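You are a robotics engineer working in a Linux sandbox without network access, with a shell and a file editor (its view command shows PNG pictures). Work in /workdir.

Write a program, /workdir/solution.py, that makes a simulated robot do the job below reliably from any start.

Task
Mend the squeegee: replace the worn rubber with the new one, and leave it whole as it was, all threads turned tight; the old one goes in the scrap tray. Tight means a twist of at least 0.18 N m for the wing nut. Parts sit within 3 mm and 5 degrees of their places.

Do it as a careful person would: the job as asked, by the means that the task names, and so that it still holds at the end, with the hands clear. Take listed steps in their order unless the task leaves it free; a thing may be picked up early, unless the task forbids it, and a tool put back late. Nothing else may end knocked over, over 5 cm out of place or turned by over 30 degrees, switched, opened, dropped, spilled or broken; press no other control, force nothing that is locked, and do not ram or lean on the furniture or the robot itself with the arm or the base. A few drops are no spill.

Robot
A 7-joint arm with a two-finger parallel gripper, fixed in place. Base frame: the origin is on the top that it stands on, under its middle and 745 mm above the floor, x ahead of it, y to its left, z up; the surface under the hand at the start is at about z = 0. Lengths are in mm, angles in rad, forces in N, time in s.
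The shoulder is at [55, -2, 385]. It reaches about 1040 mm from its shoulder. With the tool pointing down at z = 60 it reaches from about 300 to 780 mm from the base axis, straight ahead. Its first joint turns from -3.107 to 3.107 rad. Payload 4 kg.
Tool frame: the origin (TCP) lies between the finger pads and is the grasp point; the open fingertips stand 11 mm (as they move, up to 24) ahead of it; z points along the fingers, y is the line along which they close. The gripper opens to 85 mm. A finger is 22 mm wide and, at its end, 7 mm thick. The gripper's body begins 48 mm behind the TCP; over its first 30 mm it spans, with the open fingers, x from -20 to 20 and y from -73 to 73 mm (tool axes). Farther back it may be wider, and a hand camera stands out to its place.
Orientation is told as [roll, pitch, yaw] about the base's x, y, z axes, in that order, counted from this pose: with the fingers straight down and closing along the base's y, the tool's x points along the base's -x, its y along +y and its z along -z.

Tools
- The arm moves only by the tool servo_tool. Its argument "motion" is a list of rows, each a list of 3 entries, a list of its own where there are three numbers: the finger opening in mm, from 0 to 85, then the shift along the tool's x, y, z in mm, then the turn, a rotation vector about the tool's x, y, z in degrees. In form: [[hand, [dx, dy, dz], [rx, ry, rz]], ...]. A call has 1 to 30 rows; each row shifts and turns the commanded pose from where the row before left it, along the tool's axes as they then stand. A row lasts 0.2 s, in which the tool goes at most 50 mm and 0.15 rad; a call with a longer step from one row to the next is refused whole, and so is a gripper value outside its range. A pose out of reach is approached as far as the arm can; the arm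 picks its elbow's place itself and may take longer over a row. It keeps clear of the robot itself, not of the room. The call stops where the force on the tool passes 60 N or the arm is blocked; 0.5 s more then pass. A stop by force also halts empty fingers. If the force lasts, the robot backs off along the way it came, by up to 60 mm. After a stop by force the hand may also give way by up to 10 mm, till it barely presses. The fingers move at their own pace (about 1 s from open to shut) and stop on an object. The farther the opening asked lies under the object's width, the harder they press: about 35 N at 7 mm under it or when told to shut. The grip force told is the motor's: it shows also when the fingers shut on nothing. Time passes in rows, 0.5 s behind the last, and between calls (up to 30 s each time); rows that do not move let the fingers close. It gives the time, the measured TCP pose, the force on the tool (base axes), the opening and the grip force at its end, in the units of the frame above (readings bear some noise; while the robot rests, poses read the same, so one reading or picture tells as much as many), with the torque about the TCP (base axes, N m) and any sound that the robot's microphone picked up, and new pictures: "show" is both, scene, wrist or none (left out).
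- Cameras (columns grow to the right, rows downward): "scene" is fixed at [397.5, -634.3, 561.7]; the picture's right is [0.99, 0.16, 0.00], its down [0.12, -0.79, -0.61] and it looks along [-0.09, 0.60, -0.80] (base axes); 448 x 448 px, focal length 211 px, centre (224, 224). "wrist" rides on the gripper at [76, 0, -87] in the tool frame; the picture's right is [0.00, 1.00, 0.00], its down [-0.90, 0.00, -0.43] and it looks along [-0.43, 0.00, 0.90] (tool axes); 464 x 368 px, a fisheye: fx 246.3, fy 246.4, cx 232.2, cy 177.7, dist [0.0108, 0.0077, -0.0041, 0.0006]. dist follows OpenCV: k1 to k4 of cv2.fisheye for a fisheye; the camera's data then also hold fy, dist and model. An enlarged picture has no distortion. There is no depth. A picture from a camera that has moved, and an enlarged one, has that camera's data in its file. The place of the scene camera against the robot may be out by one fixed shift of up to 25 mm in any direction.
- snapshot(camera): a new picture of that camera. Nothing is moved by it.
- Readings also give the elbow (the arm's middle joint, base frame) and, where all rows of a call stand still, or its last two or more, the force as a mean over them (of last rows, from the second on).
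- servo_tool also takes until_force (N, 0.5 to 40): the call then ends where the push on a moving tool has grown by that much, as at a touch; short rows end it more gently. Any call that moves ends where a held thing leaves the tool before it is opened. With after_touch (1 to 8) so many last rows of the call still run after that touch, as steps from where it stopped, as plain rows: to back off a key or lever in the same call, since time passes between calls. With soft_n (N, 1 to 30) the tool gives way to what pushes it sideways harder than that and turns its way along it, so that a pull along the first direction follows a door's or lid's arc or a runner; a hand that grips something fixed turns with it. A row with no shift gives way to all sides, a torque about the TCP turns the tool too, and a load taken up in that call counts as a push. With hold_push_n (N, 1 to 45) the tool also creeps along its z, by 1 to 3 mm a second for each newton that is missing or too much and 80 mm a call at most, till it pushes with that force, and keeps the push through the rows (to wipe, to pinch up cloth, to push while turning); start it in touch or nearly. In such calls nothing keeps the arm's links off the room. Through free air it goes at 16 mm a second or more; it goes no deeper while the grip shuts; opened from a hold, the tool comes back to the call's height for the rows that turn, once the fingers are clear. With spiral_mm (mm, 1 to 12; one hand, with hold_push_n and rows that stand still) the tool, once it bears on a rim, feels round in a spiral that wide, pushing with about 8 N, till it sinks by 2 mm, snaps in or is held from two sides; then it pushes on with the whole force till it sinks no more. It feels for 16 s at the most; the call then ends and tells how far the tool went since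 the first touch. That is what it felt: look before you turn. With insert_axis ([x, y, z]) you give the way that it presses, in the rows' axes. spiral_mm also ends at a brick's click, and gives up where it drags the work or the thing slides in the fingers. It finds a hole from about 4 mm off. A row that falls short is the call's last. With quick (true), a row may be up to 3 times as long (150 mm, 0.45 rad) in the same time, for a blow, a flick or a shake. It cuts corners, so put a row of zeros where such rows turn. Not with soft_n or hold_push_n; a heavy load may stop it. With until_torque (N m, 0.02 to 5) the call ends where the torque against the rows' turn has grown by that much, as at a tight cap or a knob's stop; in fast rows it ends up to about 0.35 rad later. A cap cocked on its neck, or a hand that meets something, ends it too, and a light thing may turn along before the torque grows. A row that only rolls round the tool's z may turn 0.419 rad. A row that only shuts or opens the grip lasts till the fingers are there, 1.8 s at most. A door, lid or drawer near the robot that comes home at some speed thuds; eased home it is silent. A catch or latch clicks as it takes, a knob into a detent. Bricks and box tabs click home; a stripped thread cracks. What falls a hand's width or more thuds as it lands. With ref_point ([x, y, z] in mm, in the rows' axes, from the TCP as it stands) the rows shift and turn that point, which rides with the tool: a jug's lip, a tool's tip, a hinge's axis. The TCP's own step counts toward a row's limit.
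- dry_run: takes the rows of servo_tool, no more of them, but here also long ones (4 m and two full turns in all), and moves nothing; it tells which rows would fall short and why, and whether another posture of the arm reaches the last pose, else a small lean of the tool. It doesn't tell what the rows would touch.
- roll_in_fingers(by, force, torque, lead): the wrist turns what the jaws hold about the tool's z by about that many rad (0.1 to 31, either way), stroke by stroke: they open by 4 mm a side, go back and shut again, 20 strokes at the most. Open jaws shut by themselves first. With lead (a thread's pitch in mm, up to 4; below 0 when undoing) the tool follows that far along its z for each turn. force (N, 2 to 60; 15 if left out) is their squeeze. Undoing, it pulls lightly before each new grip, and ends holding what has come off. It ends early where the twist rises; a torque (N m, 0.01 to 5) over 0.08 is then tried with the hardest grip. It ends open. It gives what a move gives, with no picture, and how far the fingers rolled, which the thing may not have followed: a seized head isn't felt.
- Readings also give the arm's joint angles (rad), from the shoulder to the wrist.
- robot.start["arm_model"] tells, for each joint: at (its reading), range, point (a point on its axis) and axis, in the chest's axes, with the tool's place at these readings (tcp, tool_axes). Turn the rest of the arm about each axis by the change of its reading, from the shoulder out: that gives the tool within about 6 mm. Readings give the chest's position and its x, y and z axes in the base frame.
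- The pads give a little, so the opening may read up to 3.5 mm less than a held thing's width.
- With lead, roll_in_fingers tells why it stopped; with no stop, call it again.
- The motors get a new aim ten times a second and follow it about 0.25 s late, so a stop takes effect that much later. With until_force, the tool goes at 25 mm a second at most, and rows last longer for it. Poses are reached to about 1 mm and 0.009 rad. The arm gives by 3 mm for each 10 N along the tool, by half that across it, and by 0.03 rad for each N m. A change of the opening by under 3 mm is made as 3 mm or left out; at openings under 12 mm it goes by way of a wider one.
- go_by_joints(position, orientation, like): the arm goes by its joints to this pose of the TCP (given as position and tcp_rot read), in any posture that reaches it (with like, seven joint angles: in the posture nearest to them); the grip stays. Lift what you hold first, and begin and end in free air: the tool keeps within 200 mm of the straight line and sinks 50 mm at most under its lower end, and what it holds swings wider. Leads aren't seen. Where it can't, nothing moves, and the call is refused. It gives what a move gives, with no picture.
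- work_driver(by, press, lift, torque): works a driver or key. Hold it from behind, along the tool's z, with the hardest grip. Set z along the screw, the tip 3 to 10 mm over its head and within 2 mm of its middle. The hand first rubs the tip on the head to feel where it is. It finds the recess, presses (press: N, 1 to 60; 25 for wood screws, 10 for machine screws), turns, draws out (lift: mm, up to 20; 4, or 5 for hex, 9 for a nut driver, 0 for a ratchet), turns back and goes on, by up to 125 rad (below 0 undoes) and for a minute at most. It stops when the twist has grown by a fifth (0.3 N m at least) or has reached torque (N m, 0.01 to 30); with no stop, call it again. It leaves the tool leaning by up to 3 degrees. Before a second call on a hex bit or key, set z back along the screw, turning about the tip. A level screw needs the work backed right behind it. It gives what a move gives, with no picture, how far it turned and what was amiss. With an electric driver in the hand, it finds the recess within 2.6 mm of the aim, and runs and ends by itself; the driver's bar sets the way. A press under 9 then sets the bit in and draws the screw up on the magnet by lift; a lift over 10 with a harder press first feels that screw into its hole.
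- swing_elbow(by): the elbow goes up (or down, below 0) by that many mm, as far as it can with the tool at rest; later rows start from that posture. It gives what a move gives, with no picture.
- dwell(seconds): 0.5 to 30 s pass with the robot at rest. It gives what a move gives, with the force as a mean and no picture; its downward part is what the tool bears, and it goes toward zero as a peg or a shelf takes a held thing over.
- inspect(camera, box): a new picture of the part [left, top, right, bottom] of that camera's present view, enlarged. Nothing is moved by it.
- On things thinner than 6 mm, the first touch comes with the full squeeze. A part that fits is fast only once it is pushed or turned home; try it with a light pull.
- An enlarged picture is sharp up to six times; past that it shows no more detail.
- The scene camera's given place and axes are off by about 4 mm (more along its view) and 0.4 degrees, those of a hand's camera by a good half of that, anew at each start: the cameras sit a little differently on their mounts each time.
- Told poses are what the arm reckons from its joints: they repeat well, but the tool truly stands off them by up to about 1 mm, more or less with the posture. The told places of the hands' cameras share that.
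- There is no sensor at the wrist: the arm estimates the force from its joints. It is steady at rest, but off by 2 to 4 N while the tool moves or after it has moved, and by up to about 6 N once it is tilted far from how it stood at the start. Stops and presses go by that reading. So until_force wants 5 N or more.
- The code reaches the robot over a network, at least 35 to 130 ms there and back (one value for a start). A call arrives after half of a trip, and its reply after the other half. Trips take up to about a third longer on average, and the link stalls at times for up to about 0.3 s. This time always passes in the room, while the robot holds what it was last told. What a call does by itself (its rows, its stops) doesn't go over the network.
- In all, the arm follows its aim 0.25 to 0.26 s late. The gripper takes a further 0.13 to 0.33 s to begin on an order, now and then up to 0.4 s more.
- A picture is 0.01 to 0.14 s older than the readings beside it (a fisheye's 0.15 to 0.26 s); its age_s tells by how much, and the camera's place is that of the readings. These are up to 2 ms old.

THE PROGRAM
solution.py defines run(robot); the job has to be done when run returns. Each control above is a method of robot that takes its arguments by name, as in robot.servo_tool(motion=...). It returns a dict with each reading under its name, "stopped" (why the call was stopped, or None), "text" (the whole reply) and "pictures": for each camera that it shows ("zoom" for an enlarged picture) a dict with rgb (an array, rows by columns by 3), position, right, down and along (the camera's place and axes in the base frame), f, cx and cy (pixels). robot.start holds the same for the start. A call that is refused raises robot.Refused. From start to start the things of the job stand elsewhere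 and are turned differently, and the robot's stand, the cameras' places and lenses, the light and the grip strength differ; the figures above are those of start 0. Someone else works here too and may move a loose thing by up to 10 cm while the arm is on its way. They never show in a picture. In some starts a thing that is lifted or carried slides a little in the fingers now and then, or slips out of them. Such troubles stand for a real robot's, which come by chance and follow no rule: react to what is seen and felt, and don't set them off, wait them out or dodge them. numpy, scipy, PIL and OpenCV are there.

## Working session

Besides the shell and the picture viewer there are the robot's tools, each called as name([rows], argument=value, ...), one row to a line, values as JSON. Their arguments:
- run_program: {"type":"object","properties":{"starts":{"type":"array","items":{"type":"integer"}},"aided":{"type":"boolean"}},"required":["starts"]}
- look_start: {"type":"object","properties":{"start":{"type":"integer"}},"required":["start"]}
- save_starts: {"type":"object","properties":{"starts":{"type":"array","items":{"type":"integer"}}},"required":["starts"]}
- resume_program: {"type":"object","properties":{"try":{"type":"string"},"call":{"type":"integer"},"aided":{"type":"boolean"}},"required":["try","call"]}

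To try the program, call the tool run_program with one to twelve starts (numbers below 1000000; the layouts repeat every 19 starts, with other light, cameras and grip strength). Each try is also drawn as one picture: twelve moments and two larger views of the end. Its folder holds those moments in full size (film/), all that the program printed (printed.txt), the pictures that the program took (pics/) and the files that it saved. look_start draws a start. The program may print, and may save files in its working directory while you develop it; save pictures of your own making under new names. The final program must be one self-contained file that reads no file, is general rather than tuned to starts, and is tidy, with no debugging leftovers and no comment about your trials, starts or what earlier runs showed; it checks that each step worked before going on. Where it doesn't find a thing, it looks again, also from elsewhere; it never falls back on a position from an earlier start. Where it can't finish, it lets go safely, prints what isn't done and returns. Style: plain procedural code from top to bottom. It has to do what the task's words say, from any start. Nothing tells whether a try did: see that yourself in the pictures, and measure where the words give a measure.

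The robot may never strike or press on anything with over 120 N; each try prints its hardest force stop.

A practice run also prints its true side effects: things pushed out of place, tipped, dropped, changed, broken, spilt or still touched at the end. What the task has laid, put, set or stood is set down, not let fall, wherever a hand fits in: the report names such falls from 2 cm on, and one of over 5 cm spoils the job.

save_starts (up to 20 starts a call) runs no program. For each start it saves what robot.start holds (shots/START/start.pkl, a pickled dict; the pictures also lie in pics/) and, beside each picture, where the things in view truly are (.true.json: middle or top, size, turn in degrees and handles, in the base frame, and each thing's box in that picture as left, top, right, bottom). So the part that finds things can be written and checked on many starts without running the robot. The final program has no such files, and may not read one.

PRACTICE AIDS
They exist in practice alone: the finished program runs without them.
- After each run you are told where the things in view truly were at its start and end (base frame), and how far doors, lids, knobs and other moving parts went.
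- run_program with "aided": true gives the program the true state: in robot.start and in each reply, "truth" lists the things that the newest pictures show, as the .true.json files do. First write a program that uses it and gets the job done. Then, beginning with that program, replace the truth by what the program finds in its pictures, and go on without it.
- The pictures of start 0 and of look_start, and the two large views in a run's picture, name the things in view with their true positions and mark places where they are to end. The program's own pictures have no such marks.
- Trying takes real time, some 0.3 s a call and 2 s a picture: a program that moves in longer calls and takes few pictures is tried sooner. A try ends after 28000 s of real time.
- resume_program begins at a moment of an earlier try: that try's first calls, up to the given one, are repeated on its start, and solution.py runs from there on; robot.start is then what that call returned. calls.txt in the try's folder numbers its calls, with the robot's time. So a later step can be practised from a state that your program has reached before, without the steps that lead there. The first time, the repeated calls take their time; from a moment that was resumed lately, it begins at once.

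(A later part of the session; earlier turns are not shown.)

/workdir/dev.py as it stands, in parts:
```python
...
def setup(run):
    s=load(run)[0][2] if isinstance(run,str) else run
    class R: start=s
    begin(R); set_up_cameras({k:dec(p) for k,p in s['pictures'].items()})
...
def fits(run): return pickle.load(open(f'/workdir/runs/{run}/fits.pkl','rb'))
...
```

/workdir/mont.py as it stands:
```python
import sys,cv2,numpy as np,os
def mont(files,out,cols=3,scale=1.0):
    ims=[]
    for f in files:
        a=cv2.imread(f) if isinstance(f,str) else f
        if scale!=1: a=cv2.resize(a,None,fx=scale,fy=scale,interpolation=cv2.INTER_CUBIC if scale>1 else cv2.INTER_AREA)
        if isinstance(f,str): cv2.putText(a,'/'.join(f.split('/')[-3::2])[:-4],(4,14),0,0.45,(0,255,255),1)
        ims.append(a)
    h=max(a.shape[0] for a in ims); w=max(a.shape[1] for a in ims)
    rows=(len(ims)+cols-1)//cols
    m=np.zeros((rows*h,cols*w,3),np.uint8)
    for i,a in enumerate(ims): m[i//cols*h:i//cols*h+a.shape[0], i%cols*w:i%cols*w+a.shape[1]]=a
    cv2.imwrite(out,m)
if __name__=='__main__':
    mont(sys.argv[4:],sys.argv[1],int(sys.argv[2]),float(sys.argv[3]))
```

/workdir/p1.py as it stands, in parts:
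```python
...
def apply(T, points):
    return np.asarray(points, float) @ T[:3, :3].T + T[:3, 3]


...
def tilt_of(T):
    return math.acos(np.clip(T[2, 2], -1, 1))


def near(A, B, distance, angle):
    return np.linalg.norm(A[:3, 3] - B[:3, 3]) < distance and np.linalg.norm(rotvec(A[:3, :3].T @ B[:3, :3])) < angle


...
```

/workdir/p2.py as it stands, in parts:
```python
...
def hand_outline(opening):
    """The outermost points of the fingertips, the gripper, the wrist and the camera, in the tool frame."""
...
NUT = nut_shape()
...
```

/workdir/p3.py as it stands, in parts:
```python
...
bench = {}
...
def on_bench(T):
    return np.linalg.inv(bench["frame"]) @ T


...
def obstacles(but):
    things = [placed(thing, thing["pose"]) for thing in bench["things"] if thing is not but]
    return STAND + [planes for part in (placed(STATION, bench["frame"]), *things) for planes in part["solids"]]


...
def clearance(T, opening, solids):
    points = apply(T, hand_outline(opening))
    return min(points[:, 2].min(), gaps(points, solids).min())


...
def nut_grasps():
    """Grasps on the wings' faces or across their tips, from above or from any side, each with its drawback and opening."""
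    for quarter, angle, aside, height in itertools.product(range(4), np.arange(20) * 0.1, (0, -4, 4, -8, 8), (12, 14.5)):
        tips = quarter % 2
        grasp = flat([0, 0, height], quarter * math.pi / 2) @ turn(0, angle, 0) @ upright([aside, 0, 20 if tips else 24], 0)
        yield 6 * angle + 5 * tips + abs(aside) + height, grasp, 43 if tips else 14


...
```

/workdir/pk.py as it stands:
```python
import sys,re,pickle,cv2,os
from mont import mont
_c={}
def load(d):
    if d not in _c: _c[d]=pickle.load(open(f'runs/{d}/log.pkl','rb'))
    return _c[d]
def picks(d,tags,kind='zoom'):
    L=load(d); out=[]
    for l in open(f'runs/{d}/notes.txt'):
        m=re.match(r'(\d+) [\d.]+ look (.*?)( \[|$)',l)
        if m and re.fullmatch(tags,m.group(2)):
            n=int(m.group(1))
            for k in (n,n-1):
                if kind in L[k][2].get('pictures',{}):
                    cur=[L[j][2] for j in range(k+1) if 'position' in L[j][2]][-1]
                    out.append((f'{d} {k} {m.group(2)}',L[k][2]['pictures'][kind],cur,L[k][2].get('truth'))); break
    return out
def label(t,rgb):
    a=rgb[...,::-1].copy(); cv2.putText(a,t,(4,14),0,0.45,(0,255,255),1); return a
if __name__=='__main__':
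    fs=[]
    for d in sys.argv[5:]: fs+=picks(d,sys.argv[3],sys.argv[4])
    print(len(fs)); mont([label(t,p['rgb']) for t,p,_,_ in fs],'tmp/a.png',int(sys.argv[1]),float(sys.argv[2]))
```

```bash
cd /workdir && sed -n 481,1000p p3.py; cat devlog.py; cat mk.sh
```

```text
    return stop


def on_wings():
    return 2.0 < arm["reply"]["grip_width"] < 6.5


def felt_twist():
    return arm["reply"]["wrist_torque"][2]


def sight_stud(nut, seat):
    """With the nut in the fingers near the stud: how well the nut fits, its pose, and the same for the stud."""
    view = look(np.vstack([apply(here(), load_points()), around(seat, 8)]))
    nut_score, N = polish(NUT, here() @ nut["hold"], [view], [1.5, 1.0, 0, 0, 0, 0], 1.0)
    beside = dict(view, hidden=view["hidden"] + placed(NUT, N)["solids"])
    return (nut_score, N, *polish(STUD, seat, [beside], [2, 2, 0, 0, 0, 0], 1.2))


def comes_off():
    """Raises the held nut a little and leads it along the bar. If the stud still holds it, it goes back."""
    engaged = here()
    move(raised(engaged, 4.5))
    if move(shift(*(14 * bench["frame"][:3, 0])) @ here(), 2, until_force=9):
        move(engaged, 2)
        return False
    return True


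def unscrew(nut):
    """Takes the nut off its stud. Tells whether it is free and in the fingers."""
    if not take_by_wings(nut, nut["pose"][2, 3]):
        return False
    grip_point = nut["pose"][:3, 3] + NUT_GRIP * UP
    for enough in NUT_FREE + NUT_GRIP + PITCH * np.array([0.7, 2.2]):
        while grip_point[2] < enough and on_wings() and not stroke(grip_point, 1):
            pass
        if grip_point[2] < enough or not on_wings():
            break
        nut["hold"] = np.linalg.inv(upright([0, 0, here()[2, 3] - NUT_FREE], 0))
        if comes_off():
            return lift(CARRY_HEIGHT + 6)
    let_go(42)
    return False


def nut_grasps():
    """Grasps on the wings' faces or across their tips, from above or from any side, each with its drawback and opening."""
    for quarter, angle, aside, height in itertools.product(range(4), np.arange(20) * 0.1, (0, -4, 4, -8, 8), (12, 14.5)):
        tips = quarter % 2
        grasp = flat([0, 0, height], quarter * math.pi / 2) @ turn(0, angle, 0) @ upright([aside, 0, 20 if tips else 24], 0)
        yield 6 * angle + 5 * tips + abs(aside) + height, grasp, 43 if tips else 14


def pick_up_nut(nut):
    """Takes a loose nut however it lies, and draws it out from under the squeegee's lip."""
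    solids, grasps, way_out = obstacles(nut), [], shift(*(UP - 20 * bench["frame"][:3, 1])) if wedged(nut) else np.eye(4)
    for cost, G, opening in nut_grasps():
        T = nut["pose"] @ G
        lean = math.pi - tilt_of(T)
        if lean < 0.9 and clearance(T, opening, solids) > -1:
            grasps.append((cost + 60 * max(0.0, lean - 0.45) + 3 * strain(T, opening, solids), G, opening))
    if not grasps or not take(nut, grasps, (2.0, 40.0)):
        return False
    move(way_out @ here(), 4)
    return holding() and lift(nut["pose"][2, 3] + 20)


def stand_nut(nut, place):
    """Sets the held nut down as upright as the hand can lean."""
    lean, solids, options = min(math.pi - tilt_of(nut["hold"]), 1.08), obstacles(nut), []
    for yaw in np.arange(12) * math.pi / 6:
        T = flat(STILL, yaw_of(bench["frame"]) + yaw) @ turn(0, lean, 0) @ upright(STILL, 0)
        points = apply(T, load_points())
        T[:3, 3] = place[:3, 3] - [*points[:, :2].mean(0), points[:, 2].min()]
        options.append((strain(T, nut["gripped"] + 12, solids) + 3 * lean * abs(wrist_roll(T)) + abs(wrist_roll(T) - present_roll()), T))
    T = min(options, key=first)[1]
    if carry(raised(T, 34)) and lower(T, 6 + 6 * lean, 6) < 10 and holding():
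        let_go(nut["gripped"] + 14)
        nut["pose"] = flat(place[:3, 3], yaw_of(nut["pose"]))
    give_up_load()


def park_nut(nut):
    """Sees to it that the nut stands free on the table, wherever it is now."""
    for attempt in range(10):
        N = find(nut)
        x, y, z = on_bench(N)[:3, 3]
        if tilt_of(N) < 0.15 and abs(z) < 3 and not (abs(x) < 165 and y > -70):
            return
        if wedged(nut) and attempt % 2 == 0:
            rake(nut)
            continue
        room = 24 if tilt_of(N) < 0.5 else 45
        place = bare_place(*nut["parking"], room, room)
        if unscrew(nut) if on_stud(find(nut)) else pick_up_nut(nut):
            stand_nut(nut, place)
    raise RuntimeError("a wing nut can't be set aside")


def set_on_stud(nut, seat):
    """Takes the standing nut and sets it on the stud's tip. Gives the point to turn it about, or None."""
    place = nut["pose"]
    if not take_by_wings(nut, 0.0):
        return None
    nut["hold"] = np.linalg.inv(upright([0, 0, here()[2, 3]], 0))
    T = facing(seat[:3, 3] + (NUT_FREE - NUT_SEAT + NUT_GRIP) * UP, math.pi / 2)
    if lift(CARRY_HEIGHT) and carry(raised(T, 9) @ shift(-18, 0, 0)):
        nut_score, N, stud_score, S = sight_stud(nut, seat)
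        if nut_score > 0.55 and stud_score > 0.4 and near(N, here() @ nut["hold"], 1.8, 1):
            aim = shift(*(S[:2, 3] - N[:2, 3]), NUT_FREE - N[2, 3]) @ here()
            move(raised(aim, 9))
            if lower(aim, 4, 6) < 3 and holding():
                return np.r_[aim[:2, 3], NUT_FREE + NUT_GRIP]
    if holding() and lift(CARRY_HEIGHT):
        stand_nut(nut, place)
    return None


def comes_tight(nut):
    """Turns on in small steps till the twist is firm or pries the fingers apart. Tells whether the nut is tight.

    The twist that the nut truly bears is by how much the reading falls when the fingers open."""
    for _ in range(12):
        if felt_twist() > 1.4 * FIRM_TWIST or arm["reply"]["grip_width"] > nut["gripped"] + 0.8:
            break
        run_rows(roll_rows(-0.04, 0, 0))
    loaded = felt_twist()
    grip(16)
    if loaded - felt_twist() > FIRM_TWIST:
        return True
    grip(0)
    return False


def screw_down(nut, grip_point):
    """Turns the held nut down its stud. Tells whether it came tight."""
    lags = 0
    for _ in range(22):
        seating = grip_point[2] < NUT_SEAT + NUT_GRIP + 1.8
        stop = stroke(grip_point, -1, 0.15 if seating else 0.4, until_torque=0.3)
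        if seating and (stop or felt_twist() > FIRM_TWIST) and comes_tight(nut):
            return True
        if arm["reply"]["grip_width"] > 6.5 and lags < 2:
            lags, grip_point[2] = lags + 1, grip_point[2] + 2
            grip(18)
            move(raised(here(), 2))
            grip(0)
        elif not on_wings():
            return False
    return False


# The steps of the job.

def park_bar(bar):
    for _ in range(8):
        transfer(bar, [bare_place(95, -175, 125, 32)])
        B = find(bar)
        if B[2, 3] < 4 and tilt_of(B) < 0.08 and outline(bar)[:, 1].max() < -56:
            return
    raise RuntimeError("the clamp bar can't be set aside")


def scrap(rubber, tray):
    for attempt in range(8):
        T = find(tray)
        laid = transfer(rubber, [T @ turn(0, 0, a) @ shift(0, -rubber["middle"], TRAY_FLOOR) for a in (0, math.pi)])
        points = apply(np.linalg.inv(find(tray)) @ find(rubber), rubber["edges"][:, :3])
        if np.all(np.abs(points) < [135, 55, 22]) and (laid or attempt > 1):
            return
    raise RuntimeError("the worn rubber doesn't get into the tray")


def fit_slab(slab, level, below):
    for _ in range(8):
        transfer(slab, [at(0, 0, level)])
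        if near(find(slab), at(0, 0, level), 3.5, 0.06):
            return
        if not near(slab["pose"], at(0, 0, level), 150, 4):
            measure_squeegee(below)
    raise RuntimeError(f"{slab['name']} doesn't go onto the studs")


def fit_nut(nut, x):
    for _ in range(7):
        park_nut(nut)
        grip_point = set_on_stud(nut, at(x, 0, NUT_SEAT))
        if grip_point is not None:
            tight = screw_down(nut, grip_point)
            let_go(42)
            N = find(nut)
            if tight and on_stud(N) and N[2, 3] < NUT_SEAT + 2:
                return
    raise RuntimeError("a wing nut doesn't come tight")


def mend(left):
    """Does the job; strikes each step off the list when it is done."""
    find_squeegee()
    calibrate()
    old, bar = add_thing(OLD_RUBBER, at(0, 0, PLATE)), add_thing(BAR, at(0, 0, BAR_SEAT))
    nuts = [add_thing(dict(NUT, parking=(100 + 0.75 * x, -105)), at(x, 0, NUT_SEAT)) for x in STUDS]
    tray, new = discover(TRAY, RED), discover(NEW_RUBBER, GREEN)
    for nut in nuts:
        park_nut(nut)
    left.pop(0)
    bench["spare"] = bare_place(-90, -170, 125, 50)
    park_bar(bar)
    left.pop(0)
    scrap(old, tray)
    left.pop(0)
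    for slab, level, below in ((new, PLATE, assembly(None)), (bar, BAR_SEAT, assembly(NEW_RUBBER))):
        bench["spare"] = bare_place(-90, -170, 125, 50)
        measure_squeegee(below)
        fit_slab(slab, level, below)
        left.pop(0)
    for nut, x in zip(nuts, STUDS):
        fit_nut(nut, x)
        left.pop(0)
    measure_squeegee(assembly(NEW_RUBBER, bar=True, nuts=True))
    left.pop(0)


def run(robot):
    begin(robot)
    set_up_cameras(robot.start["pictures"])
    left = ["take off the wing nuts", "take off the clamp bar", "put the worn rubber in the tray", "fit the new rubber",
            "fit the clamp bar", "tighten the first nut", "tighten the second nut", "tighten the third nut", "check the squeegee"]
    try:
        mend(left)
        print("The squeegee is mended.")
    except (RuntimeError, robot.Refused) as trouble:
        print(f"Stopped, because {trouble}. Not done: {', '.join(left)}.")
        give_up_load()
    move(raised(here(), max(0.0, 220 - here()[2, 3])))


import pickle as _pickle, os as _os, traceback as _tb, time as _time
class _Logged:
    def __init__(self, robot):
        self._r = robot; self.start = robot.start; self.Refused = robot.Refused; self.log = [('start', {}, robot.start)]
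    def __getattr__(self, name):
        f = getattr(self._r, name)
        def call(**kw):
            r = f(**kw)
            self.log.append((name, kw, r))
            if name == 'servo_tool':
                odd = [l for l in r['text'].split('\n') if ('sound' in l or 'heard' in l or 'reach' in l or 'short' in l) and not l.startswith('stopped')]
                odd = [l.replace('out of reach, approached as far as the arm can', 'REACH').replace('(1 is at the shoulder)', '') for l in odd]
                if r['stopped'] or odd: note('   STOP', (r['stopped'] or '').split(';')[0].replace('stopped in ', '').replace('the force on the tool changed by as much as was asked', 'touch'), odd, _short(r))
            return r
        return call
_LOG, _ROBOT, _FITS, _DEPTH = [], [], [], [0]
_START = int(_os.getcwd().split('start')[-1]) if 'start' in _os.getcwd() else -1
def _short(r):
    return 'p %s F %s Tz %s w %s j %s' % (r['position'], r['contact_force'], r['wrist_torque'][2], r['grip_width'], np.round(r['joint angles'], 1).tolist())
def _fmt(x):
    if isinstance(x, np.ndarray) and x.shape == (4, 4):
        T = on_bench(x) if 'frame' in bench else x
        return '<%.1f %.1f %.1f y%.1f t%.1f>' % (*T[:3, 3], math.degrees(yaw_of(T)), math.degrees(tilt_of(T)))
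    if isinstance(x, dict): return x.get('name', 'model' if 'edges' in x else 'view')
    if isinstance(x, (tuple, list)): return '(' + ' '.join(_fmt(y) for y in x[:6]) + ')'
    if isinstance(x, (np.ndarray, float)): return str(np.round(x, 2).tolist())
    return str(x)[:150]
def note(*a):
    _LOG.append('%d %.0f ' % (len(_ROBOT[0].log) - 1, arm.get('reply', {}).get('clock', 0)) + ' ' * _DEPTH[0] + ' '.join(_fmt(x) for x in a))
    with open('notes.txt', 'a') as f: f.write(_LOG[-1] + '\n')
_NAMES = {'the clamp bar': 'clamp bar', 'the new rubber': 'new rubber', 'the worn rubber': 'worn rubber', 'a wing nut': 'wing nut', 'the scrap tray': 'scrap tray'}
def _true(thing, T):
    tr = next((r['truth'] for n, _, r in _ROBOT[0].log[::-1] if r.get('truth')), None)
    c = [x for x in tr or [] if x['name'] == _NAMES[thing['name']]]
    if not c: return ''
    mid = apply(T, (thing['edges'][:, :3].max(0) * [1, 1, 1] + thing['edges'][:, :3].min(0) * [1, 1, 0]) / 2)
    n = min(c, key=lambda x: np.linalg.norm(x['centre'] - mid))
    return 'err %s yaw %.0f tilt %s' % (np.round(mid - n['centre'], 1).tolist(), (math.degrees(yaw_of(T)) - n['yaw'] + 90) % 180 - 90, n.get('tilt'))
def _wrap(name, before=False, extra=None, when=None):
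    f = globals()[name]
    def g(*a, **k):
        if before: note('>', name, *a)
        _DEPTH[0] += 1
        try: out = f(*a, **k)
        finally: _DEPTH[0] -= 1
        if when is None or when(a, out): note(name, *([] if before else a[:1]), '=', out, *([extra(a, out)] if extra else []))
        return out
    globals()[name] = g
_make_view = make_view
def make_view(picture, camera):
    v = _make_view(picture, camera); v['call'] = len(_ROBOT[0].log) - 1; return v
_polish = polish
def polish(part, T, views, freedom, reach):
    out = _polish(part, T, views, freedom, reach)
    _FITS.append(dict(part=part.get('name') or {k: part[k] for k in ('edges', 'faces', 'solids')}, guess=T, q=out[0], T=out[1], calls=[v['call'] for v in views], error=eyes['wrist']['error'], frame=bench.get('frame')))
    return out
_st = lambda a, o: _short(arm['reply'])
_wrap('best_fit', when=lambda a, o: 'name' not in a[0])
_wrap('study', extra=lambda a, o: _true(a[0], o[1]))
_wrap('calibrate', extra=lambda a, o: (untwist(eyes['wrist']['error']) * [1, 1, 1, 57, 57, 57], bench['frame'][:2, 3], math.degrees(yaw_of(bench['frame']))))
_wrap('measure_squeegee', extra=lambda a, o: (_FITS[-1]['q'], bench['frame'][:2, 3], math.degrees(yaw_of(bench['frame']))))
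_wrap('go_to', when=lambda a, o: not o, extra=_st)
_wrap('untangle', when=lambda a, o: o, extra=_st)
_wrap('comes_tight', extra=_st)
_wrap('check_hold', extra=lambda a, o: (_FITS[-1]['q'], untwist(np.linalg.inv(_FITS[-1]['guess']) @ _FITS[-1]['T']) * [1, 1, 1, 57, 57, 57], _true(a[0], here() @ a[0]['hold'])))
_wrap('take', extra=lambda a, o: (np.linalg.inv(a[0]['hold'])[:3, 3], 'lean', math.pi - tilt_of(a[0]['hold']), 'roll', present_roll(), _short(arm['reply'])) if 'hold' in a[0] else '')
_wrap('in_reach', when=lambda a, o: not o)
_wrap('comes_off', extra=_st)
_way_to = way_to
def way_to(T, hand):
    if arm['reply']['clock'] > _LIMIT[0]: _LIMIT[0] = 1e9; raise RuntimeError('dev limit')
    out = _way_to(T, hand); top = max(P[2, 3] for P in out) - max(here()[2, 3], T[2, 3])
    if top > 40 or (arm['load'] and top > 1): note('   lifted way', top, len(out), T)
    j = arm['reply']['joint angles']
    return out
_LIMIT = [1900]
_wrap('sight_stud', extra=lambda a, o: ('in hand', untwist(np.linalg.inv(here() @ a[0]['hold']) @ o[1])[:2], _true(a[0], o[1])))
_wrap('stroke', extra=_st)
for _n in ('lower', 'screw_down'): _wrap(_n, extra=_st)
for _n in ('bare_place', 'slide_on_studs', 'set_down', 'set_on_stud', 'unscrew', 'pick_up_nut'): _wrap(_n)
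for _n in ('transfer', 'park_nut', 'fit_nut', 'stand_nut', 'discover', 'rake'): _wrap(_n, before=True)
_holding = holding
def holding():
    had = arm['load']; out = _holding()
    if had and not out: note('LOST', had, had['pose'])
    return out
_search = search
def search(thing):
    note('SEARCH', thing, thing['pose'])
    for T in _search(thing):
        note('candidate', T); yield T
if _os.path.exists('/workdir/trial.py'): exec(open('/workdir/trial.py').read())
_run = run
def run(robot):
    lr = _Logged(robot); _ROBOT[:] = [lr]
    try:
        _run(lr)
    except Exception:
        _LOG.append(_tb.format_exc()); open('notes.txt', 'a').write(_LOG[-1]); raise
    finally:
        for n, kw, r in lr.log:
            for p in r.get('pictures', {}).values(): p['rgb'] = cv2.imencode('.png', p['rgb'])[1] if p['rgb'].ndim == 3 else p['rgb']
        with open('log.pkl', 'wb') as f: _pickle.dump(lr.log, f)
        with open('fits.pkl', 'wb') as f: _pickle.dump(_FITS, f)
cat p1.py p2.py p3.py devlog.py > solution.py && python3 -m py_compile solution.py
```

```bash
cd /workdir && cat dev.py && cat trial.py && cat t13.py | head -40
```

```text
import sys,os,pickle,time
exec(open('/workdir/p1.py').read()+open('/workdir/p2.py').read()+open('/workdir/p3.py').read())
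from pk import picks,label
from mont import mont
np.set_printoptions(precision=2,suppress=True,linewidth=200)
_c={}
def load(d):
    if d not in _c:
        _c.clear(); _c[d]=pickle.load(open(f'/workdir/runs/{d}/log.pkl','rb'))
    return _c[d]
def dec(p): return dict(p,rgb=cv2.imdecode(p['rgb'],1)) if p['rgb'].ndim<3 else p
def setup(run):
    s=load(run)[0][2] if isinstance(run,str) else run
    class R: start=s
    begin(R); set_up_cameras({k:dec(p) for k,p in s['pictures'].items()})
def view_at(run,k):
    L=load(run); arm['reply']=[L[j][2] for j in range(k+1) if 'position' in L[j][2]][-1]
    p=dec(list(L[k][2]['pictures'].values())[-1]); v=make_view(p,L[k][1].get('camera','wrist'))
    v.update(tag=f'{run} {k}',raw=p['rgb'],tool=here(),truth=L[k][2].get('truth'),reply=arm['reply']); return v
def views(run,tags):
    out=[]
    for t,p,cur,tr in picks(run,tags):
        arm['reply']=cur; v=make_view(p,'wrist'); v.update(tag=t,raw=p['rgb'],tool=here(),truth=tr,reply=cur); out.append(v)
    return out
def fits(run): return pickle.load(open(f'/workdir/runs/{run}/fits.pkl','rb'))
PARTS={p['name']:p for p in (BAR,NEW_RUBBER,OLD_RUBBER,NUT,TRAY)}
def trueF(run):
    b=[x for x in load(run)[0][2]['truth'] if x['name']=='clamp bar'][0]
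    return flat([*b['centre'][:2],0],math.radians(b['yaw']))
def overlay(v,items,scale=2,crop=None,text=''):
    a=cv2.resize(v['raw'][...,::-1],None,fx=scale,fy=scale,interpolation=cv2.INTER_CUBIC).copy()
    for part,T in items:
        e,_=visible(part,T,v); p=e[:,:3]
        if not len(p): continue
        o,w=edge_offsets(v,e,0.35)
        for q,ww in zip((project(v,p)+0.5)*scale-0.5,w):
            cv2.circle(a,tuple(np.round(q*16).astype(int)),20,(0,int(255*ww),int(255*(1-ww))),-1,cv2.LINE_AA,4)
    if crop: a=a[crop[1]*scale:crop[3]*scale,crop[0]*scale:crop[2]*scale].copy()
    cv2.putText(a,v['tag'].replace('_start','/')+' '+text,(4,14),0,0.45,(0,255,255),1)
    return a
def six(T): return np.r_[T[:3,3],np.degrees(rotvec(T[:3,:3]))]
def calibrated(run):
    setup(run); eyes['wrist']['error'],F=pickle.load(open('/workdir/tmp/mounts.pkl','rb'))[run]; return F
def tru(v,name,near=None):
    c=[x for x in v['truth'] if x['name']==name]
    if not c: return None
    return min(c,key=lambda x:np.linalg.norm(np.array(x['centre'])-near)) if near is not None else c[0]
R6=['006_start%d'%i for i in (0,1,3,8,9,11,13,14)]; R7=['007_start%d'%i for i in (0,1,6,9,13,14)]
import random as _random
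_rng = _random.Random(_START)
_LIMIT[0] = 1750
def _drop(t, T):
    """carry on to T and let go on the way"""
    rows = rows_through(way_to(T, 0), 0); w = float(t['gripped'] + 8)
    run_rows(rows[:-1] + [[w, rows[-1][1], rows[-1][2]], [w, STILL, STILL]])
    note('FORCED DROP', t, here() @ t['hold']); grip(0); holding()
def _guard(f, *a):
    t0 = arm['reply']['clock']
    try:
        f(*a); note('TRY ok', round(arm['reply']['clock'] - t0)); return True
    except RuntimeError as e:
        if 'dev limit' in str(e): raise
        note('TRY FAILED', str(e)); give_up_load(); return False
def mend(left):
    find_squeegee(); calibrate()
    old, bar = add_thing(OLD_RUBBER, at(0, 0, PLATE)), add_thing(BAR, at(0, 0, BAR_SEAT))
    nuts = [add_thing(dict(NUT, parking=(100 + 0.75 * x, -105)), at(x, 0, NUT_SEAT)) for x in STUDS]
    tray, new = discover(TRAY, RED), discover(NEW_RUBBER, GREEN)
    if _START < 200:
        for nut in nuts:
            park_nut(nut)
            while True:
                if take_by_wings(nut, 0.0) and lift(CARRY_HEIGHT + _rng.choice((0, 6))):
                    y = _rng.uniform(-52, -22) if _rng.random() < 0.75 else _rng.uniform(-25, 8)
                    p = at(_rng.uniform(-55, 60), y, 0)[:3, 3]; p[2] = here()[2, 3]
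                    _drop(nut, facing(p, _rng.uniform(-1.5, 1.5)))
                if not _guard(park_nut, nut): break
    else:
        for nut in nuts: park_nut(nut)
        bench['spare'] = bare_place(-90, -170, 125, 50)
        def drop_slab(s, x, y, a):
            S, solids, width = find(s), obstacles(s), s['width']
            g = [(c + strain(S @ G, width + 7, solids), G, width + 7) for c, G in slab_grasps(s)]
            if take(s, g, (width - 5, width + 3)) and lift(CARRY_HEIGHT):
                T = min((at(x, y, CARRY_HEIGHT) @ turn(0, 0, a + k) @ np.linalg.inv(s['hold']) for k in ((0, math.pi) if s is bar else (0,))), key=lambda T: strain(T, width, solids))
                _drop(s, T)
        for k in range(4):
            f = _rng.uniform(0.05, 0.33); drop_slab(bar, 95 * f, -175 * f, _rng.uniform(-0.05, 0.05))
            if not _guard(park_bar, bar): return
        for k in range(2):
            drop_slab(old, _rng.uniform(20, 280), _rng.uniform(0, 12), _rng.uniform(-0.3, 0.3))
            if not _guard(scrap, old, tray): return
        for k in range(4):
            f = _rng.uniform(0.05, 0.5); drop_slab(new, -200 * f, _rng.uniform(-130, 30) * f, _rng.uniform(-1, 1) * f)
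            if not _guard(fit_slab, new, PLATE, assembly(None)): return
exec(open('/workdir/dev.py').read())
import json,glob
def put(T):
    e=Rotation.from_matrix(T[:3,:3]@FINGERS_DOWN.T).as_euler('xyz')
    arm['reply']=dict(arm['reply'],position=T[:3,3],tcp_rot=e); arm['reply']['joint angles']=[0,1,0,1,0,1,wrist_roll(T)]
for i in range(19):
    s=pickle.load(open(f'shots/{i}/start.pkl','rb')); setup(s); tr={}
    for f in glob.glob(f'shots/{i}/**/*.true.json',recursive=True):
        d=json.load(open(f))
        for x in (d if isinstance(d,list) else d.get('things',[])): tr[x['name']]=x
    b=tr['clamp bar']; bench.update(frame=flat([*b['centre'][:2],0],math.radians(b['yaw'])),things=[])
    n=tr['new rubber']; out=[]
    for flip in (0,math.pi):
        S=flat(np.array(n['centre'])-4.5*UP,math.radians(n['yaw'])+flip)@shift(0,11,0)
        bench['things']=[]; slab=add_thing(NEW_RUBBER,S); arm['load']=None; solids=obstacles(slab); t0=time.time()
        goals=[at(0,0,24)]; spares=[at(0,-250,0)@turn(0,0,a) for a in (0,math.pi)]
        easiest=lambda places,G: min(((strain(T@G,50,solids),T) for T in places),key=first)
        starts=sorted(((c+strain(S@G,61,solids),G) for c,G in slab_grasps(slab,0)),key=first)[:200]
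        c,G=min(((c+min(easiest(goals,G)[0],25+easiest(spares,G)[0]),G) for c,G in starts),key=first)
        slab['hold']=np.linalg.inv(G); arm['load']=slab; put(raised(S@G,58.8-S[2,3]))
        T=raised(goals[0],58.8-24)@G; w=way_to(T,0); pts=np.vstack([hand_outline(0),load_points()])
        out.append('c%5.1f along%4.0f lean%.2f eff%4.1f n%d up%3.0f lee%4.0f gap%3.0f roll %.1f>%.1f %.1fs'%(c,G[0,3],math.pi-tilt_of(G),easiest(goals,G)[0],len(w),max(P[2,3] for P in w)-T[2,3],min(leeway(P).min() for P in w),min(gaps(apply(P,pts),solids).min() for P in w),wrist_roll(S@G),wrist_roll(T),time.time()-t0))
    print(i,' | '.join(out))
```

```bash
cd /workdir && python3 tr.py 013 100 | cut -c1-260 | head -70; cat show.py; ls runs/013* | head -30
```

```text
== 013_start114
139 nut <56.6 -42.4 59.1 y164.2 t0.6> lost [56,-47,0 y-10 t0] rake S [55,-56,10 y0 t114] take S [37,-112,10 y-149 t115] take S [113,-103,10 y100 t115] [112,-104,10 y100 t115] take S [50,-105,7 y99 t98] [50,-106,8 y99 t98] [50,-105,8 y99 t98] [50,-106,8 y99 t98
485 nut <22.5 -22.9 59.2 y-74.2 t0.5> lost S [50,-105,7 y99 t98] [-37,-96,8 y53 t97] [-37,-97,8 y53 t100] [-37,-96,6 y53 t99] [-37,-97,8 y53 t96] take [117,-107,0 y93 t0] ok 313
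775 ok 39; 819 ok 46; 869 ok 73; 934 nut <54.4 -44.6 64.5 y14.9 t0.5> lost S [67,-48,7 y62 t98] rake [65,-55,8 y62 t99] rake [64,-64,8 y60 t99] rake [62,-71,10 y65 t115] take [124,-110,0 y94 t0] ok 157
1074 ok 41; 1118 ok 43; 1168 nut <-39.1 -50.3 59.2 y-82.0 t0.4> lost S [-51,-48,8 y-70 t97] rake [-52,-51,8 y-70 t96] rake [-56,-49,8 y-70 t97] [-57,-49,7 y-70 t97] [-56,-49,9 y-69 t97] rake [-57,-53,9 y-67 t96] [-57,-52,8 y-67 t97] rake [-59,-53,8 y-67 t97] r
== 013_start115
129 nut <-41.6 -48.3 63.8 y68.1 t0.1> lost S [0,0,45 y-180 t0] U U FAILED a wing nut can't be found
1022 ok 40; 1066 nut <40.5 -45.1 58.4 y144.9 t0.4> lost S [29,-55,8 y-20 t96] rake [29,-58,9 y-21 t114] take S [101,-106,7 y80 t97] [101,-105,7 y80 t97] [100,-106,6 y80 t97] [101,-106,7 y80 t98] FAILED a wing nut can't be set aside
== 013_start116
132 ok 37; 176 ok 43; 226 ok 78; 290 ok 43; 340 nut <1.0 -40.7 59.5 y137.5 t0.3> lost S [-18,-51,10 y-6 t115] rake [-16,-49,8 y-6 t100] [-17,-49,8 y-6 t98] [-16,-49,9 y-6 t98] rake [-19,-51,9 y-5 t115] [-18,-51,10 y-5 t115] take [48,-120,0 y-30 t0] ok 154
466 nut <7.8 -35.5 64.9 y115.4 t0.2> lost S [-0,-0,45 y-180 t0] [74,-0,45 y0 t0] U FAILED a wing nut can't be found
1202 nut <37.4 -23.0 64.3 y124.4 t0.6> lost S [-12,-41,9 y-20 t115] rake S [-9,-40,9 y-20 t100] [-10,-40,8 y-20 t99] ...
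== 013_start117
129 nut <41.3 -46.2 59.2 y167.8 t0.5> lost [41,-44,0 y-12 t0] rake S [41,-50,8 y-3 t97] rake [44,-63,10 y-5 t114] [44,-64,10 y-5 t114] take S [46,-138,8 y69 t99] FAILED a wing nut can't be set aside
420 ok 37; 464 ok 85; 534 ok 69; 607 ok 42; 651 ok 98; 740 nut <-7.3 -41.4 58.8 y-65.7 t0.4> lost S [46,-138,8 y69 t99] [11,-38,9 y37 t95] rake S [46,-138,9 y69 t100] [75,1,45 y180 t0] ...
== 013_start122
131 nut <52.4 -43.5 59.7 y75.0 t0.4> lost S [34,-39,8 y-40 t99] rake S [75,-0,45 y0 t0] [-0,0,45 y-180 t0] FAILED a wing nut can't be found
1169 ok 38; 1213 ok 40; 1257 nut <36.6 -16.3 58.9 y139.2 t0.6> lost S [21,-30,9 y14 t102] rake [21,-29,8 y15 t98] [21,-30,9 y14 t101] rake [21,-29,8 y14 t98] [22,-29,7 y14 t99] [21,-29,9 y14 t97] rake S ...
== 013_start123
134 ok 41; 178 ok 35; 222 ok 97; 307 nut <-12.8 3.3 64.7 y66.9 t0.4> lost [-1,0,45 y180 t0] S [-17,24,24 y173 t0] [-17,23,24 y-7 t0] [-17,24,24 y173 t0] [-17,23,25 y-7 t0] [-17,24,24 y173 t0] [-17,23,24 y173 t0] FAILED a wing nut can't be set aside
560 ok 74; 639 nut <0.9 -38.8 59.7 y141.3 t0.4> lost S [-19,-42,10 y-4 t114] rake [-20,-42,9 y-4 t114] take S [106,-106,9 y78 t114] take S [51,-106,6 y98 t98] [51,-107,7 y98 t98] FAILED a wing nut can't be set aside
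956 ok 48; 1012 ok 44; 1062 nut <4.2 -39.0 65.0 y-153.1 t0.4> lost S [51,-107,6 y98 t98] [-17,24,25 y-7 t0] [-18,24,24 y173 t0] ...
== 013_start132
137 nut <-36.0 -49.6 65.5 y-115.4 t0.4> lost S [-0,-0,45 y-180 t0] FAILED a wing nut can't be found
789 ok 45; 839 ok 39; 883 nut <54.5 -31.9 65.3 y-28.5 t0.5> lost S [38,-44,-0 y-60 t0] rake S [28,-54,8 y10 t96] [27,-54,7 y10 t96] rake S [26,-57,10 y11 t114] take S [106,-105,7 y82 t98] take [39,-102,-0 y-98 t0] ok 232
1070 ok 43; 1120 nut <38.1 -33.6 58.8 y179.7 t0.1> lost S [42,-39,0 y175 t0] rake S [40,-97,9 y-5 t114] [40,-98,10 y-5 t114] take S [116,-105,11 y88 t115] take S [63,-103,7 y84 t98] take S [126,-96,7 y-120 t98] [127,-95,6 y-120 t98] ...
== 013_start209
303 ok 36; 345 ok 31; 381 ok 30; 417 ok 40; 462 ok 60; 525 worn <38.1 6.8 58.9 y-6.3 t0.3> lost S [33,-17,27 y-0 t47] rake [33,-16,28 y-0 t48] rake [33,-16,27 y-0 t48] rake [33,-17,28 y-0 t48] [33,-16,28 y-0 t48] rake [33,-16,27 y-0 t48] [33,-17,28 y-0 t48] ra
== 013_start210
294 ok 40; 339 ok 30; 375 ok 40; 420 ok 40; 465 worn <55.5 6.7 58.4 y-0.2 t0.1> lost S FAILED the worn rubber can't be found
== 013_start211
298 ok 37; 340 ok 72; 407 bar <21.8 -40.2 59.3 y0.6 t0.2> lost S [-137,89,14 y91 t89 WRONG] [89,-642,48 y-90 t91 WRONG] rake [141,-643,33 y90 t86 WRONG] [151,-655,44 y87 t106 WRONG] rake [72,-609,9 y-90 t90 WRONG] [33,-629,21 y-90 t95 WRONG] rake [53,-593,-16 
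== 013_start217
299 ok 32; 377 ok 37; 419 ok 42; 464 worn <130.0 7.3 59.5 y7.0 t0.2> lost S [130,12,39 y13 t13] take [-89,-172,7 y0 t4] take [328,14,4 y-1 t0] ok 139
574 worn <76.0 2.6 58.8 y9.9 t0.1> lost S FAILED the worn rubber can't be found
== 013_start220
445 ok 33; 490 ok 40; 535 ok 47; 586 ok 30; 622 ok 48; 676 ok 67; 745 new <-28.4 -2.9 59.1 y0.3 t0.1> lost [-25,-26,20 y-0 t33] rake [-26,-26,19 y-0 t32] [-25,-26,19 y-0 t32] rake [-25,-26,19 y0 t32] [-26,-26,19 y0 t32] rake [-25,-26,19 y0 t32] [-25,-27,19 y0 
"""show.py cols scale run:call[,call..] ...  -- the pictures of these calls with the fits made on them"""
exec(open('/workdir/dev.py').read())
ims=[]
for arg in sys.argv[3:]:
    run,calls=arg.split(':'); run=run.replace('/','_start'); setup(run); Fs=fits(run); L=load(run)
    for c in calls.split(','):
        k=int(c)
        while not L[k][2].get('pictures'): k-=1
        mine=[f for f in Fs if k in f['calls']]; v=view_at(run,k); best={}
        for f in mine:
            key=f['part'] if isinstance(f['part'],str) else len(f['part']['edges'])
            if key not in best or (len(f['calls']),f['q'])>(len(best[key]['calls']),best[key]['q']): best[key]=f
            eyes['wrist']['error']=f['error']
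        a=overlay(v,[(PARTS[f['part']] if isinstance(f['part'],str) else f['part'],f['T']) for f in best.values()],1,text=' '.join('%.2f'%f['q'] for f in best.values()))
        b=np.zeros((464,464,3),np.uint8); b[:a.shape[0],:a.shape[1]]=a[:464,:464]; ims.append(b)
mont(ims,'/workdir/tmp/a.png',int(sys.argv[1]),float(sys.argv[2]))
runs/013_start114:
calls.txt
film
film.png
fits.pkl
log.pkl
notes.txt
pics
printed.txt
solution.py

runs/013_start115:
calls.txt
film
film.png
fits.pkl
log.pkl
notes.txt
pics
printed.txt
solution.py

runs/013_start116:
calls.txt
film
film.png
fits.pkl
log.pkl
notes.txt
pics
```

```bash
cd /workdir && cat > t18.py <<'EOF'
exec(open('/workdir/dev.py').read())
run='013_start114'; setup(run); Fs=fits(run)
N=[f for f in Fs if f['part']=='a wing nut' and f['q']>0.55 and tilt_of(f['T'])>1 and len(f['calls'])==2]
bench.update(frame=N[0]['frame'],things=[])
seen=[]
for f in N:
    T=f['T']
    if any(near(T,s,3,0.2) for s in seen): continue
    seen.append(T); B=on_bench(T)
    pts=apply(T,NUT['edges'][:,:3])
    print('q %.2f'%f['q'],B[:3,3],'tilt %.0f'%math.degrees(tilt_of(T)),'xaxis z %.2f'%T[2,0],'zmin %.1f zmax %.1f'%(pts[:,2].min(),pts[:,2].max()))
    solids=obstacles(None); out=[]
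    for cost,G,op in nut_grasps():
        P=T@G; lean=math.pi-tilt_of(P)
        if lean<0.9: out.append((clearance(P,op,solids),apply(P,hand_outline(op))[:,2].min(),lean,op,cost))
    out.sort(reverse=True); print('   ',np.round(out[:3],2).tolist())
EOF
python3 t18.py
```

```text
q 0.86 [ 55.2  -56.03  10.15] tilt 114 xaxis z -0.00 zmin 0.8 zmax 16.3
    [[2.93, 2.93, 0.1, 43.0, 36.4], [2.66, 2.66, 0.2, 43.0, 35.8], [2.54, 2.54, 0.1, 43.0, 32.4]]
q 0.79 [  37.34 -112.01   10.23] tilt 115 xaxis z 0.03 zmin 0.5 zmax 16.4
    [[2.26, 2.26, 0.11, 43.0, 36.4], [1.99, 1.99, 0.21, 43.0, 35.8], [1.83, 1.83, 0.11, 43.0, 32.4]]
q 0.83 [ 112.55 -103.43   10.21] tilt 115 xaxis z 0.02 zmin 0.6 zmax 16.4
    [[2.43, 2.43, 0.11, 43.0, 36.4], [2.16, 2.16, 0.21, 43.0, 35.8], [2.01, 2.01, 0.11, 43.0, 32.4]]
q 0.81 [  50.29 -105.31    7.1 ] tilt 98 xaxis z 0.20 zmin -0.2 zmax 13.9
    [[-2.26, -2.26, 0.2, 43.0, 35.2], [-2.32, -2.32, 0.2, 43.0, 31.2], [-2.39, -2.39, 0.2, 43.0, 27.2]]
q 0.55 [  49.64 -108.32   12.74] tilt 98 xaxis z 0.12 zmin 5.9 zmax 19.6
    [[5.85, 5.85, 0.12, 43.0, 35.2], [5.82, 5.82, 0.12, 43.0, 31.2], [5.78, 5.78, 0.12, 43.0, 27.2]]
q 0.78 [-37.23 -96.48   8.21] tilt 97 xaxis z 0.17 zmin 1.4 zmax 15.1
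    [[0.05, 0.05, 0.17, 43.0, 35.2], [0.05, 0.05, 0.17, 43.0, 31.2], [0.05, 0.05, 0.17, 43.0, 27.2]]
q 0.82 [ 56.92 -19.48  42.99] tilt 115 xaxis z -0.00 zmin 33.5 zmax 49.1
    [[16.57, 23.93, 0.81, 43.0, 30.7], [16.31, 27.78, 0.61, 43.0, 29.4], [16.26, 29.84, 0.51, 43.0, 28.5]]
q 0.78 [ 66.85 -48.43   7.39] tilt 99 xaxis z -0.16 zmin 0.6 zmax 14.2
    [[-1.41, -0.9, 0.16, 43.0, 27.2], [-1.44, -1.44, 0.16, 43.0, 37.7], [-1.5, -0.98, 0.16, 43.0, 31.2]]
q 0.79 [ 64.7  -55.02   7.72] tilt 96 xaxis z 0.16 zmin 0.9 zmax 14.6
    [[0.0, 0.0, 0.16, 43.0, 35.2], [-0.1, -0.1, 0.16, 43.0, 31.2], [-0.14, -0.14, 0.18, 43.0, 34.6]]
q 0.79 [ 63.52 -64.22   7.71] tilt 96 xaxis z 0.18 zmin 0.8 zmax 14.6
    [[-0.49, -0.49, 0.18, 43.0, 35.2], [-0.57, -0.57, 0.18, 43.0, 31.2], [-0.66, -0.66, 0.19, 43.0, 34.6]]
q 0.79 [ 61.58 -71.36  10.02] tilt 114 xaxis z 0.01 zmin 0.8 zmax 16.2
    [[2.74, 2.74, 0.09, 43.0, 36.4], [2.47, 2.47, 0.19, 43.0, 35.8], [2.38, 2.38, 0.09, 43.0, 32.4]]
q 0.79 [-50.73 -48.16   8.1 ] tilt 97 xaxis z 0.18 zmin 1.3 zmax 14.9
    [[-1.34, -0.21, 0.18, 43.0, 35.2], [-1.37, -0.24, 0.18, 43.0, 31.2], [-1.64, -0.51, 0.18, 43.0, 37.7]]
q 0.81 [-51.89 -51.8    8.94] tilt 95 xaxis z -0.14 zmin 2.1 zmax 15.8
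    [[1.79, 1.79, 0.15, 43.0, 35.2], [1.64, 1.64, 0.15, 43.0, 31.2], [1.57, 1.57, 0.15, 43.0, 37.7]]
q 0.77 [-56.59 -48.8    7.25] tilt 98 xaxis z 0.16 zmin 0.4 zmax 14.1
    [[-1.9, -1.15, 0.16, 43.0, 35.2], [-1.94, -1.05, 0.16, 43.0, 27.2], [-1.99, -1.1, 0.16, 43.0, 31.2]]
q 0.82 [-57.33 -52.49   8.25] tilt 95 xaxis z -0.15 zmin 1.4 zmax 15.1
    [[1.06, 1.06, 0.15, 43.0, 35.2], [0.9, 0.9, 0.15, 43.0, 31.2], [0.84, 0.84, 0.15, 43.0, 37.7]]
q 0.80 [-61.03 -54.74   9.8 ] tilt 97 xaxis z -0.14 zmin 3.0 zmax 16.6
    [[2.39, 2.39, 0.14, 43.0, 31.2], [2.38, 2.38, 0.14, 43.0, 27.2], [2.38, 2.38, 0.14, 43.0, 31.2]]
```

```bash
cd /workdir && grep -n "FORCED\|take\|pick_up\|stand_nut\|lower\|study" runs/013_start114/notes.txt | sed -n 8,60p | cut -c1-230
```

```text
40:126 226  stand_nut = None
41:132 230  study a wing nut = (0.82 <44.7 -104.1 -0.0 y-150.1 t0.0>) err [0.3, 1.2, 0.2] yaw 0 tilt 0
43:137 237 take a wing nut = True ([0.36, 0.05, 36.2] lean 0.01 roll 1.29 p [405.0, -338.1, 36.4] F [0.7, 0.6, -1.7] Tz -0.19 w 3.6 j [-1.1, 1.0, -0.5, 1.7, 0.8, 0.6, 0.6])
44:139 242 FORCED DROP a wing nut <56.6 -42.4 59.1 y164.2 t0.6>
47:148 250  study a wing nut = (0.79 <55.6 -46.8 0.0 y-10.2 t0.0>) err [-0.1, 1.5, 0.2] yaw -0 tilt 0
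51:165 273  study a wing nut = (0.25 <53.4 -62.5 -2.1 y-141.0 t16.6>) err [-3.7, 1.7, 1.8] yaw 39 tilt 114
54:174 286  study a wing nut = (0.86 <55.2 -56.0 10.1 y0.3 t114.4>) err [-0.3, 1.9, 1.3] yaw 0 tilt 114
56:183 298  study a wing nut = (0.85 <55.3 -56.2 10.3 y0.2 t114.4>) err [-0.2, 1.7, 1.5] yaw 0 tilt 114
57:188 307   take a wing nut = True ([-0.49, 20.07, 8.12] lean 1.8 roll -0.77 p [415.5, -305.5, 25.9] F [-0.3, 1.2, -0.3] Tz -0.1 w 34.6 j [-0.9, 1.0, -0.1, 1.6, -0.1, 0.7, -0.7])
58:190 310  pick_up_nut a wing nut = True
59:190 310  > stand_nut a wing nut <45.0 -126.0 0.0 y-0.0 t0.0>
62:194 317   lower <37.1 -113.3 23.9 y-60.0 t118.1> = 24.65 p [397.1, -347.1, 48.5] F [5.0, -2.7, 5.0] Tz -0.55 w 34.6 j [-0.2, 1.4, 0.3, 2.4, -0.4, -1.3, -0.6]
64:197 320  stand_nut = None
65:215 342  study a wing nut = (0.22 <48.6 -120.9 19.9 y-108.5 t63.2>) err [8.4, -11.9, 19.0] yaw 41 tilt 114
68:224 353  study a wing nut = (0.79 <37.3 -112.0 10.2 y-149.1 t114.9>) err [0.5, 1.4, 1.3] yaw 0 tilt 114
70:233 367  study a wing nut = (0.79 <37.0 -112.1 9.4 y-149.2 t114.8>) err [0.1, 1.3, 0.6] yaw -0 tilt 114
71:238 376   take a wing nut = True ([0.65, 18.72, 5.57] lean 1.9 roll 2.86 p [390.7, -335.0, 24.4] F [-0.7, 1.0, -1.2] Tz 0.01 w 34.6 j [-1.1, 1.1, -0.6, 1.9, 1.3, 0.6, 1.8])
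72:240 378  pick_up_nut a wing nut = True
73:240 378  > stand_nut a wing nut <105.0 -105.0 0.0 y-0.0 t0.0>
76:244 389   lower <90.5 -104.4 22.4 y-0.0 t118.1> = 0.66 p [451.2, -338.3, 23.1] F [-1.5, 0.1, 0.7] Tz 0.16 w 34.6 j [-1.6, 1.4, -0.4, 1.9, 1.2, -0.7, 0.4]
77:246 391  stand_nut = None
78:264 411  study a wing nut = (0.24 <128.8 -104.8 0.0 y-90.2 t0.0>) err [8.4, -1.3, 4.2] yaw -10 tilt 114
81:273 419  study a wing nut = (0.83 <112.6 -103.4 10.2 y100.5 t114.9>) err [0.3, 1.7, 1.3] yaw 1 tilt 114
83:282 428  study a wing nut = (0.82 <112.4 -103.6 10.4 y100.4 t114.9>) err [0.2, 1.5, 1.5] yaw 1 tilt 114
84:287 437   take a wing nut = True ([0.52, 18.06, 6.31] lean 1.9 roll 0.81 p [485.9, -334.3, 24.2] F [0.6, 1.4, -0.9] Tz -0.13 w 34.6 j [-0.9, 1.2, -0.5, 1.4, 0.7, 0.9, 0.3])
85:289 439  pick_up_nut a wing nut = True
86:289 439  > stand_nut a wing nut <45.0 -105.0 0.0 y-0.0 t0.0>
89:293 448   lower <31.5 -104.5 22.4 y-0.0 t118.1> = 1.06 p [392.1, -338.7, 23.5] F [-0.6, 0.8, -0.7] Tz -0.15 w 34.6 j [-1.8, 1.5, -0.5, 2.0, 1.4, -0.5, 0.4]
90:295 450  stand_nut = None
91:307 463  study a wing nut = (0.25 <68.1 -105.9 -0.0 y-88.1 t0.0>) err [8.7, -0.5, 3.2] yaw -7 tilt 98
94:316 472  study a wing nut = (0.81 <50.3 -105.3 7.1 y99.1 t98.2>) err [-0.2, 1.7, -0.2] yaw 0 tilt 98
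96:325 481  study a wing nut = (0.81 <50.3 -105.2 7.3 y99.0 t98.0>) err [-0.2, 1.8, -0.0] yaw 0 tilt 98
97:325 481  pick_up_nut a wing nut = False
98:331 486  study a wing nut = (0.8 <50.3 -105.3 7.4 y99.1 t98.2>) err [-0.2, 1.7, 0.1] yaw 0 tilt 98
100:340 495  study a wing nut = (0.79 <50.2 -104.9 6.6 y99.1 t98.0>) err [-0.3, 2.1, -0.7] yaw 0 tilt 98
101:340 495  pick_up_nut a wing nut = False
102:346 500  study a wing nut = (0.8 <50.2 -105.2 7.4 y99.0 t98.2>) err [-0.3, 1.8, 0.1] yaw 0 tilt 98
104:355 510  study a wing nut = (0.81 <50.2 -105.5 7.8 y99.0 t98.4>) err [-0.3, 1.6, 0.4] yaw 0 tilt 98
105:355 510  pick_up_nut a wing nut = False
106:361 515  study a wing nut = (0.81 <50.1 -105.5 8.0 y99.1 t98.3>) err [-0.4, 1.6, 0.6] yaw 0 tilt 98
108:370 523  study a wing nut = (0.8 <50.2 -105.4 7.5 y99.3 t98.2>) err [-0.3, 1.7, 0.1] yaw 0 tilt 98
109:370 523  pick_up_nut a wing nut = False
110:376 529  study a wing nut = (0.81 <50.2 -105.0 7.1 y99.0 t98.2>) err [-0.3, 2.0, -0.3] yaw 0 tilt 98
112:385 537  study a wing nut = (0.8 <50.2 -105.5 7.9 y98.9 t98.2>) err [-0.3, 1.5, 0.5] yaw 0 tilt 98
113:385 537  pick_up_nut a wing nut = False
114:391 542  study a wing nut = (0.81 <50.1 -105.2 7.4 y98.9 t98.2>) err [-0.4, 1.8, 0.1] yaw 0 tilt 98
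116:400 551  study a wing nut = (0.81 <50.2 -105.3 7.5 y99.1 t98.2>) err [-0.3, 1.7, 0.2] yaw 0 tilt 98
117:400 551  pick_up_nut a wing nut = False
120:406 558  study a wing nut = (0.79 <-0.2 0.3 45.0 y169.3 t0.0>) err [0.1, 1.5, 0.2] yaw 0 tilt 0
122:415 570  study a wing nut = (0.8 <-0.2 0.6 45.0 y169.3 t0.0>) err [0.0, 1.8, 0.2] yaw 1 tilt 0
123:420 577   take a wing nut = True ([0.01, -0.05, 35.6] lean 0.0 roll 0.48 p [359.6, -234.0, 80.5] F [-0.4, 0.4, -1.0] Tz -0.24 w 3.6 j [-0.9, 0.8, -0.4, 2.1, 0.7, 0.4, -0.2])
141:466 698  > stand_nut a wing nut <102.0 -105.0 0.0 y-0.0 t0.0>
143:470 705   lower <102.0 -105.0 37.3 y30.0 t180.0> = -0.5 p [462.4, -338.5, 36.8] F [0.0, 3.1, -0.6] Tz -0.04 w 3.6 j [-1.0, 1.1, -0.5, 1.5, 0.8, 0.7, 0.6]
```

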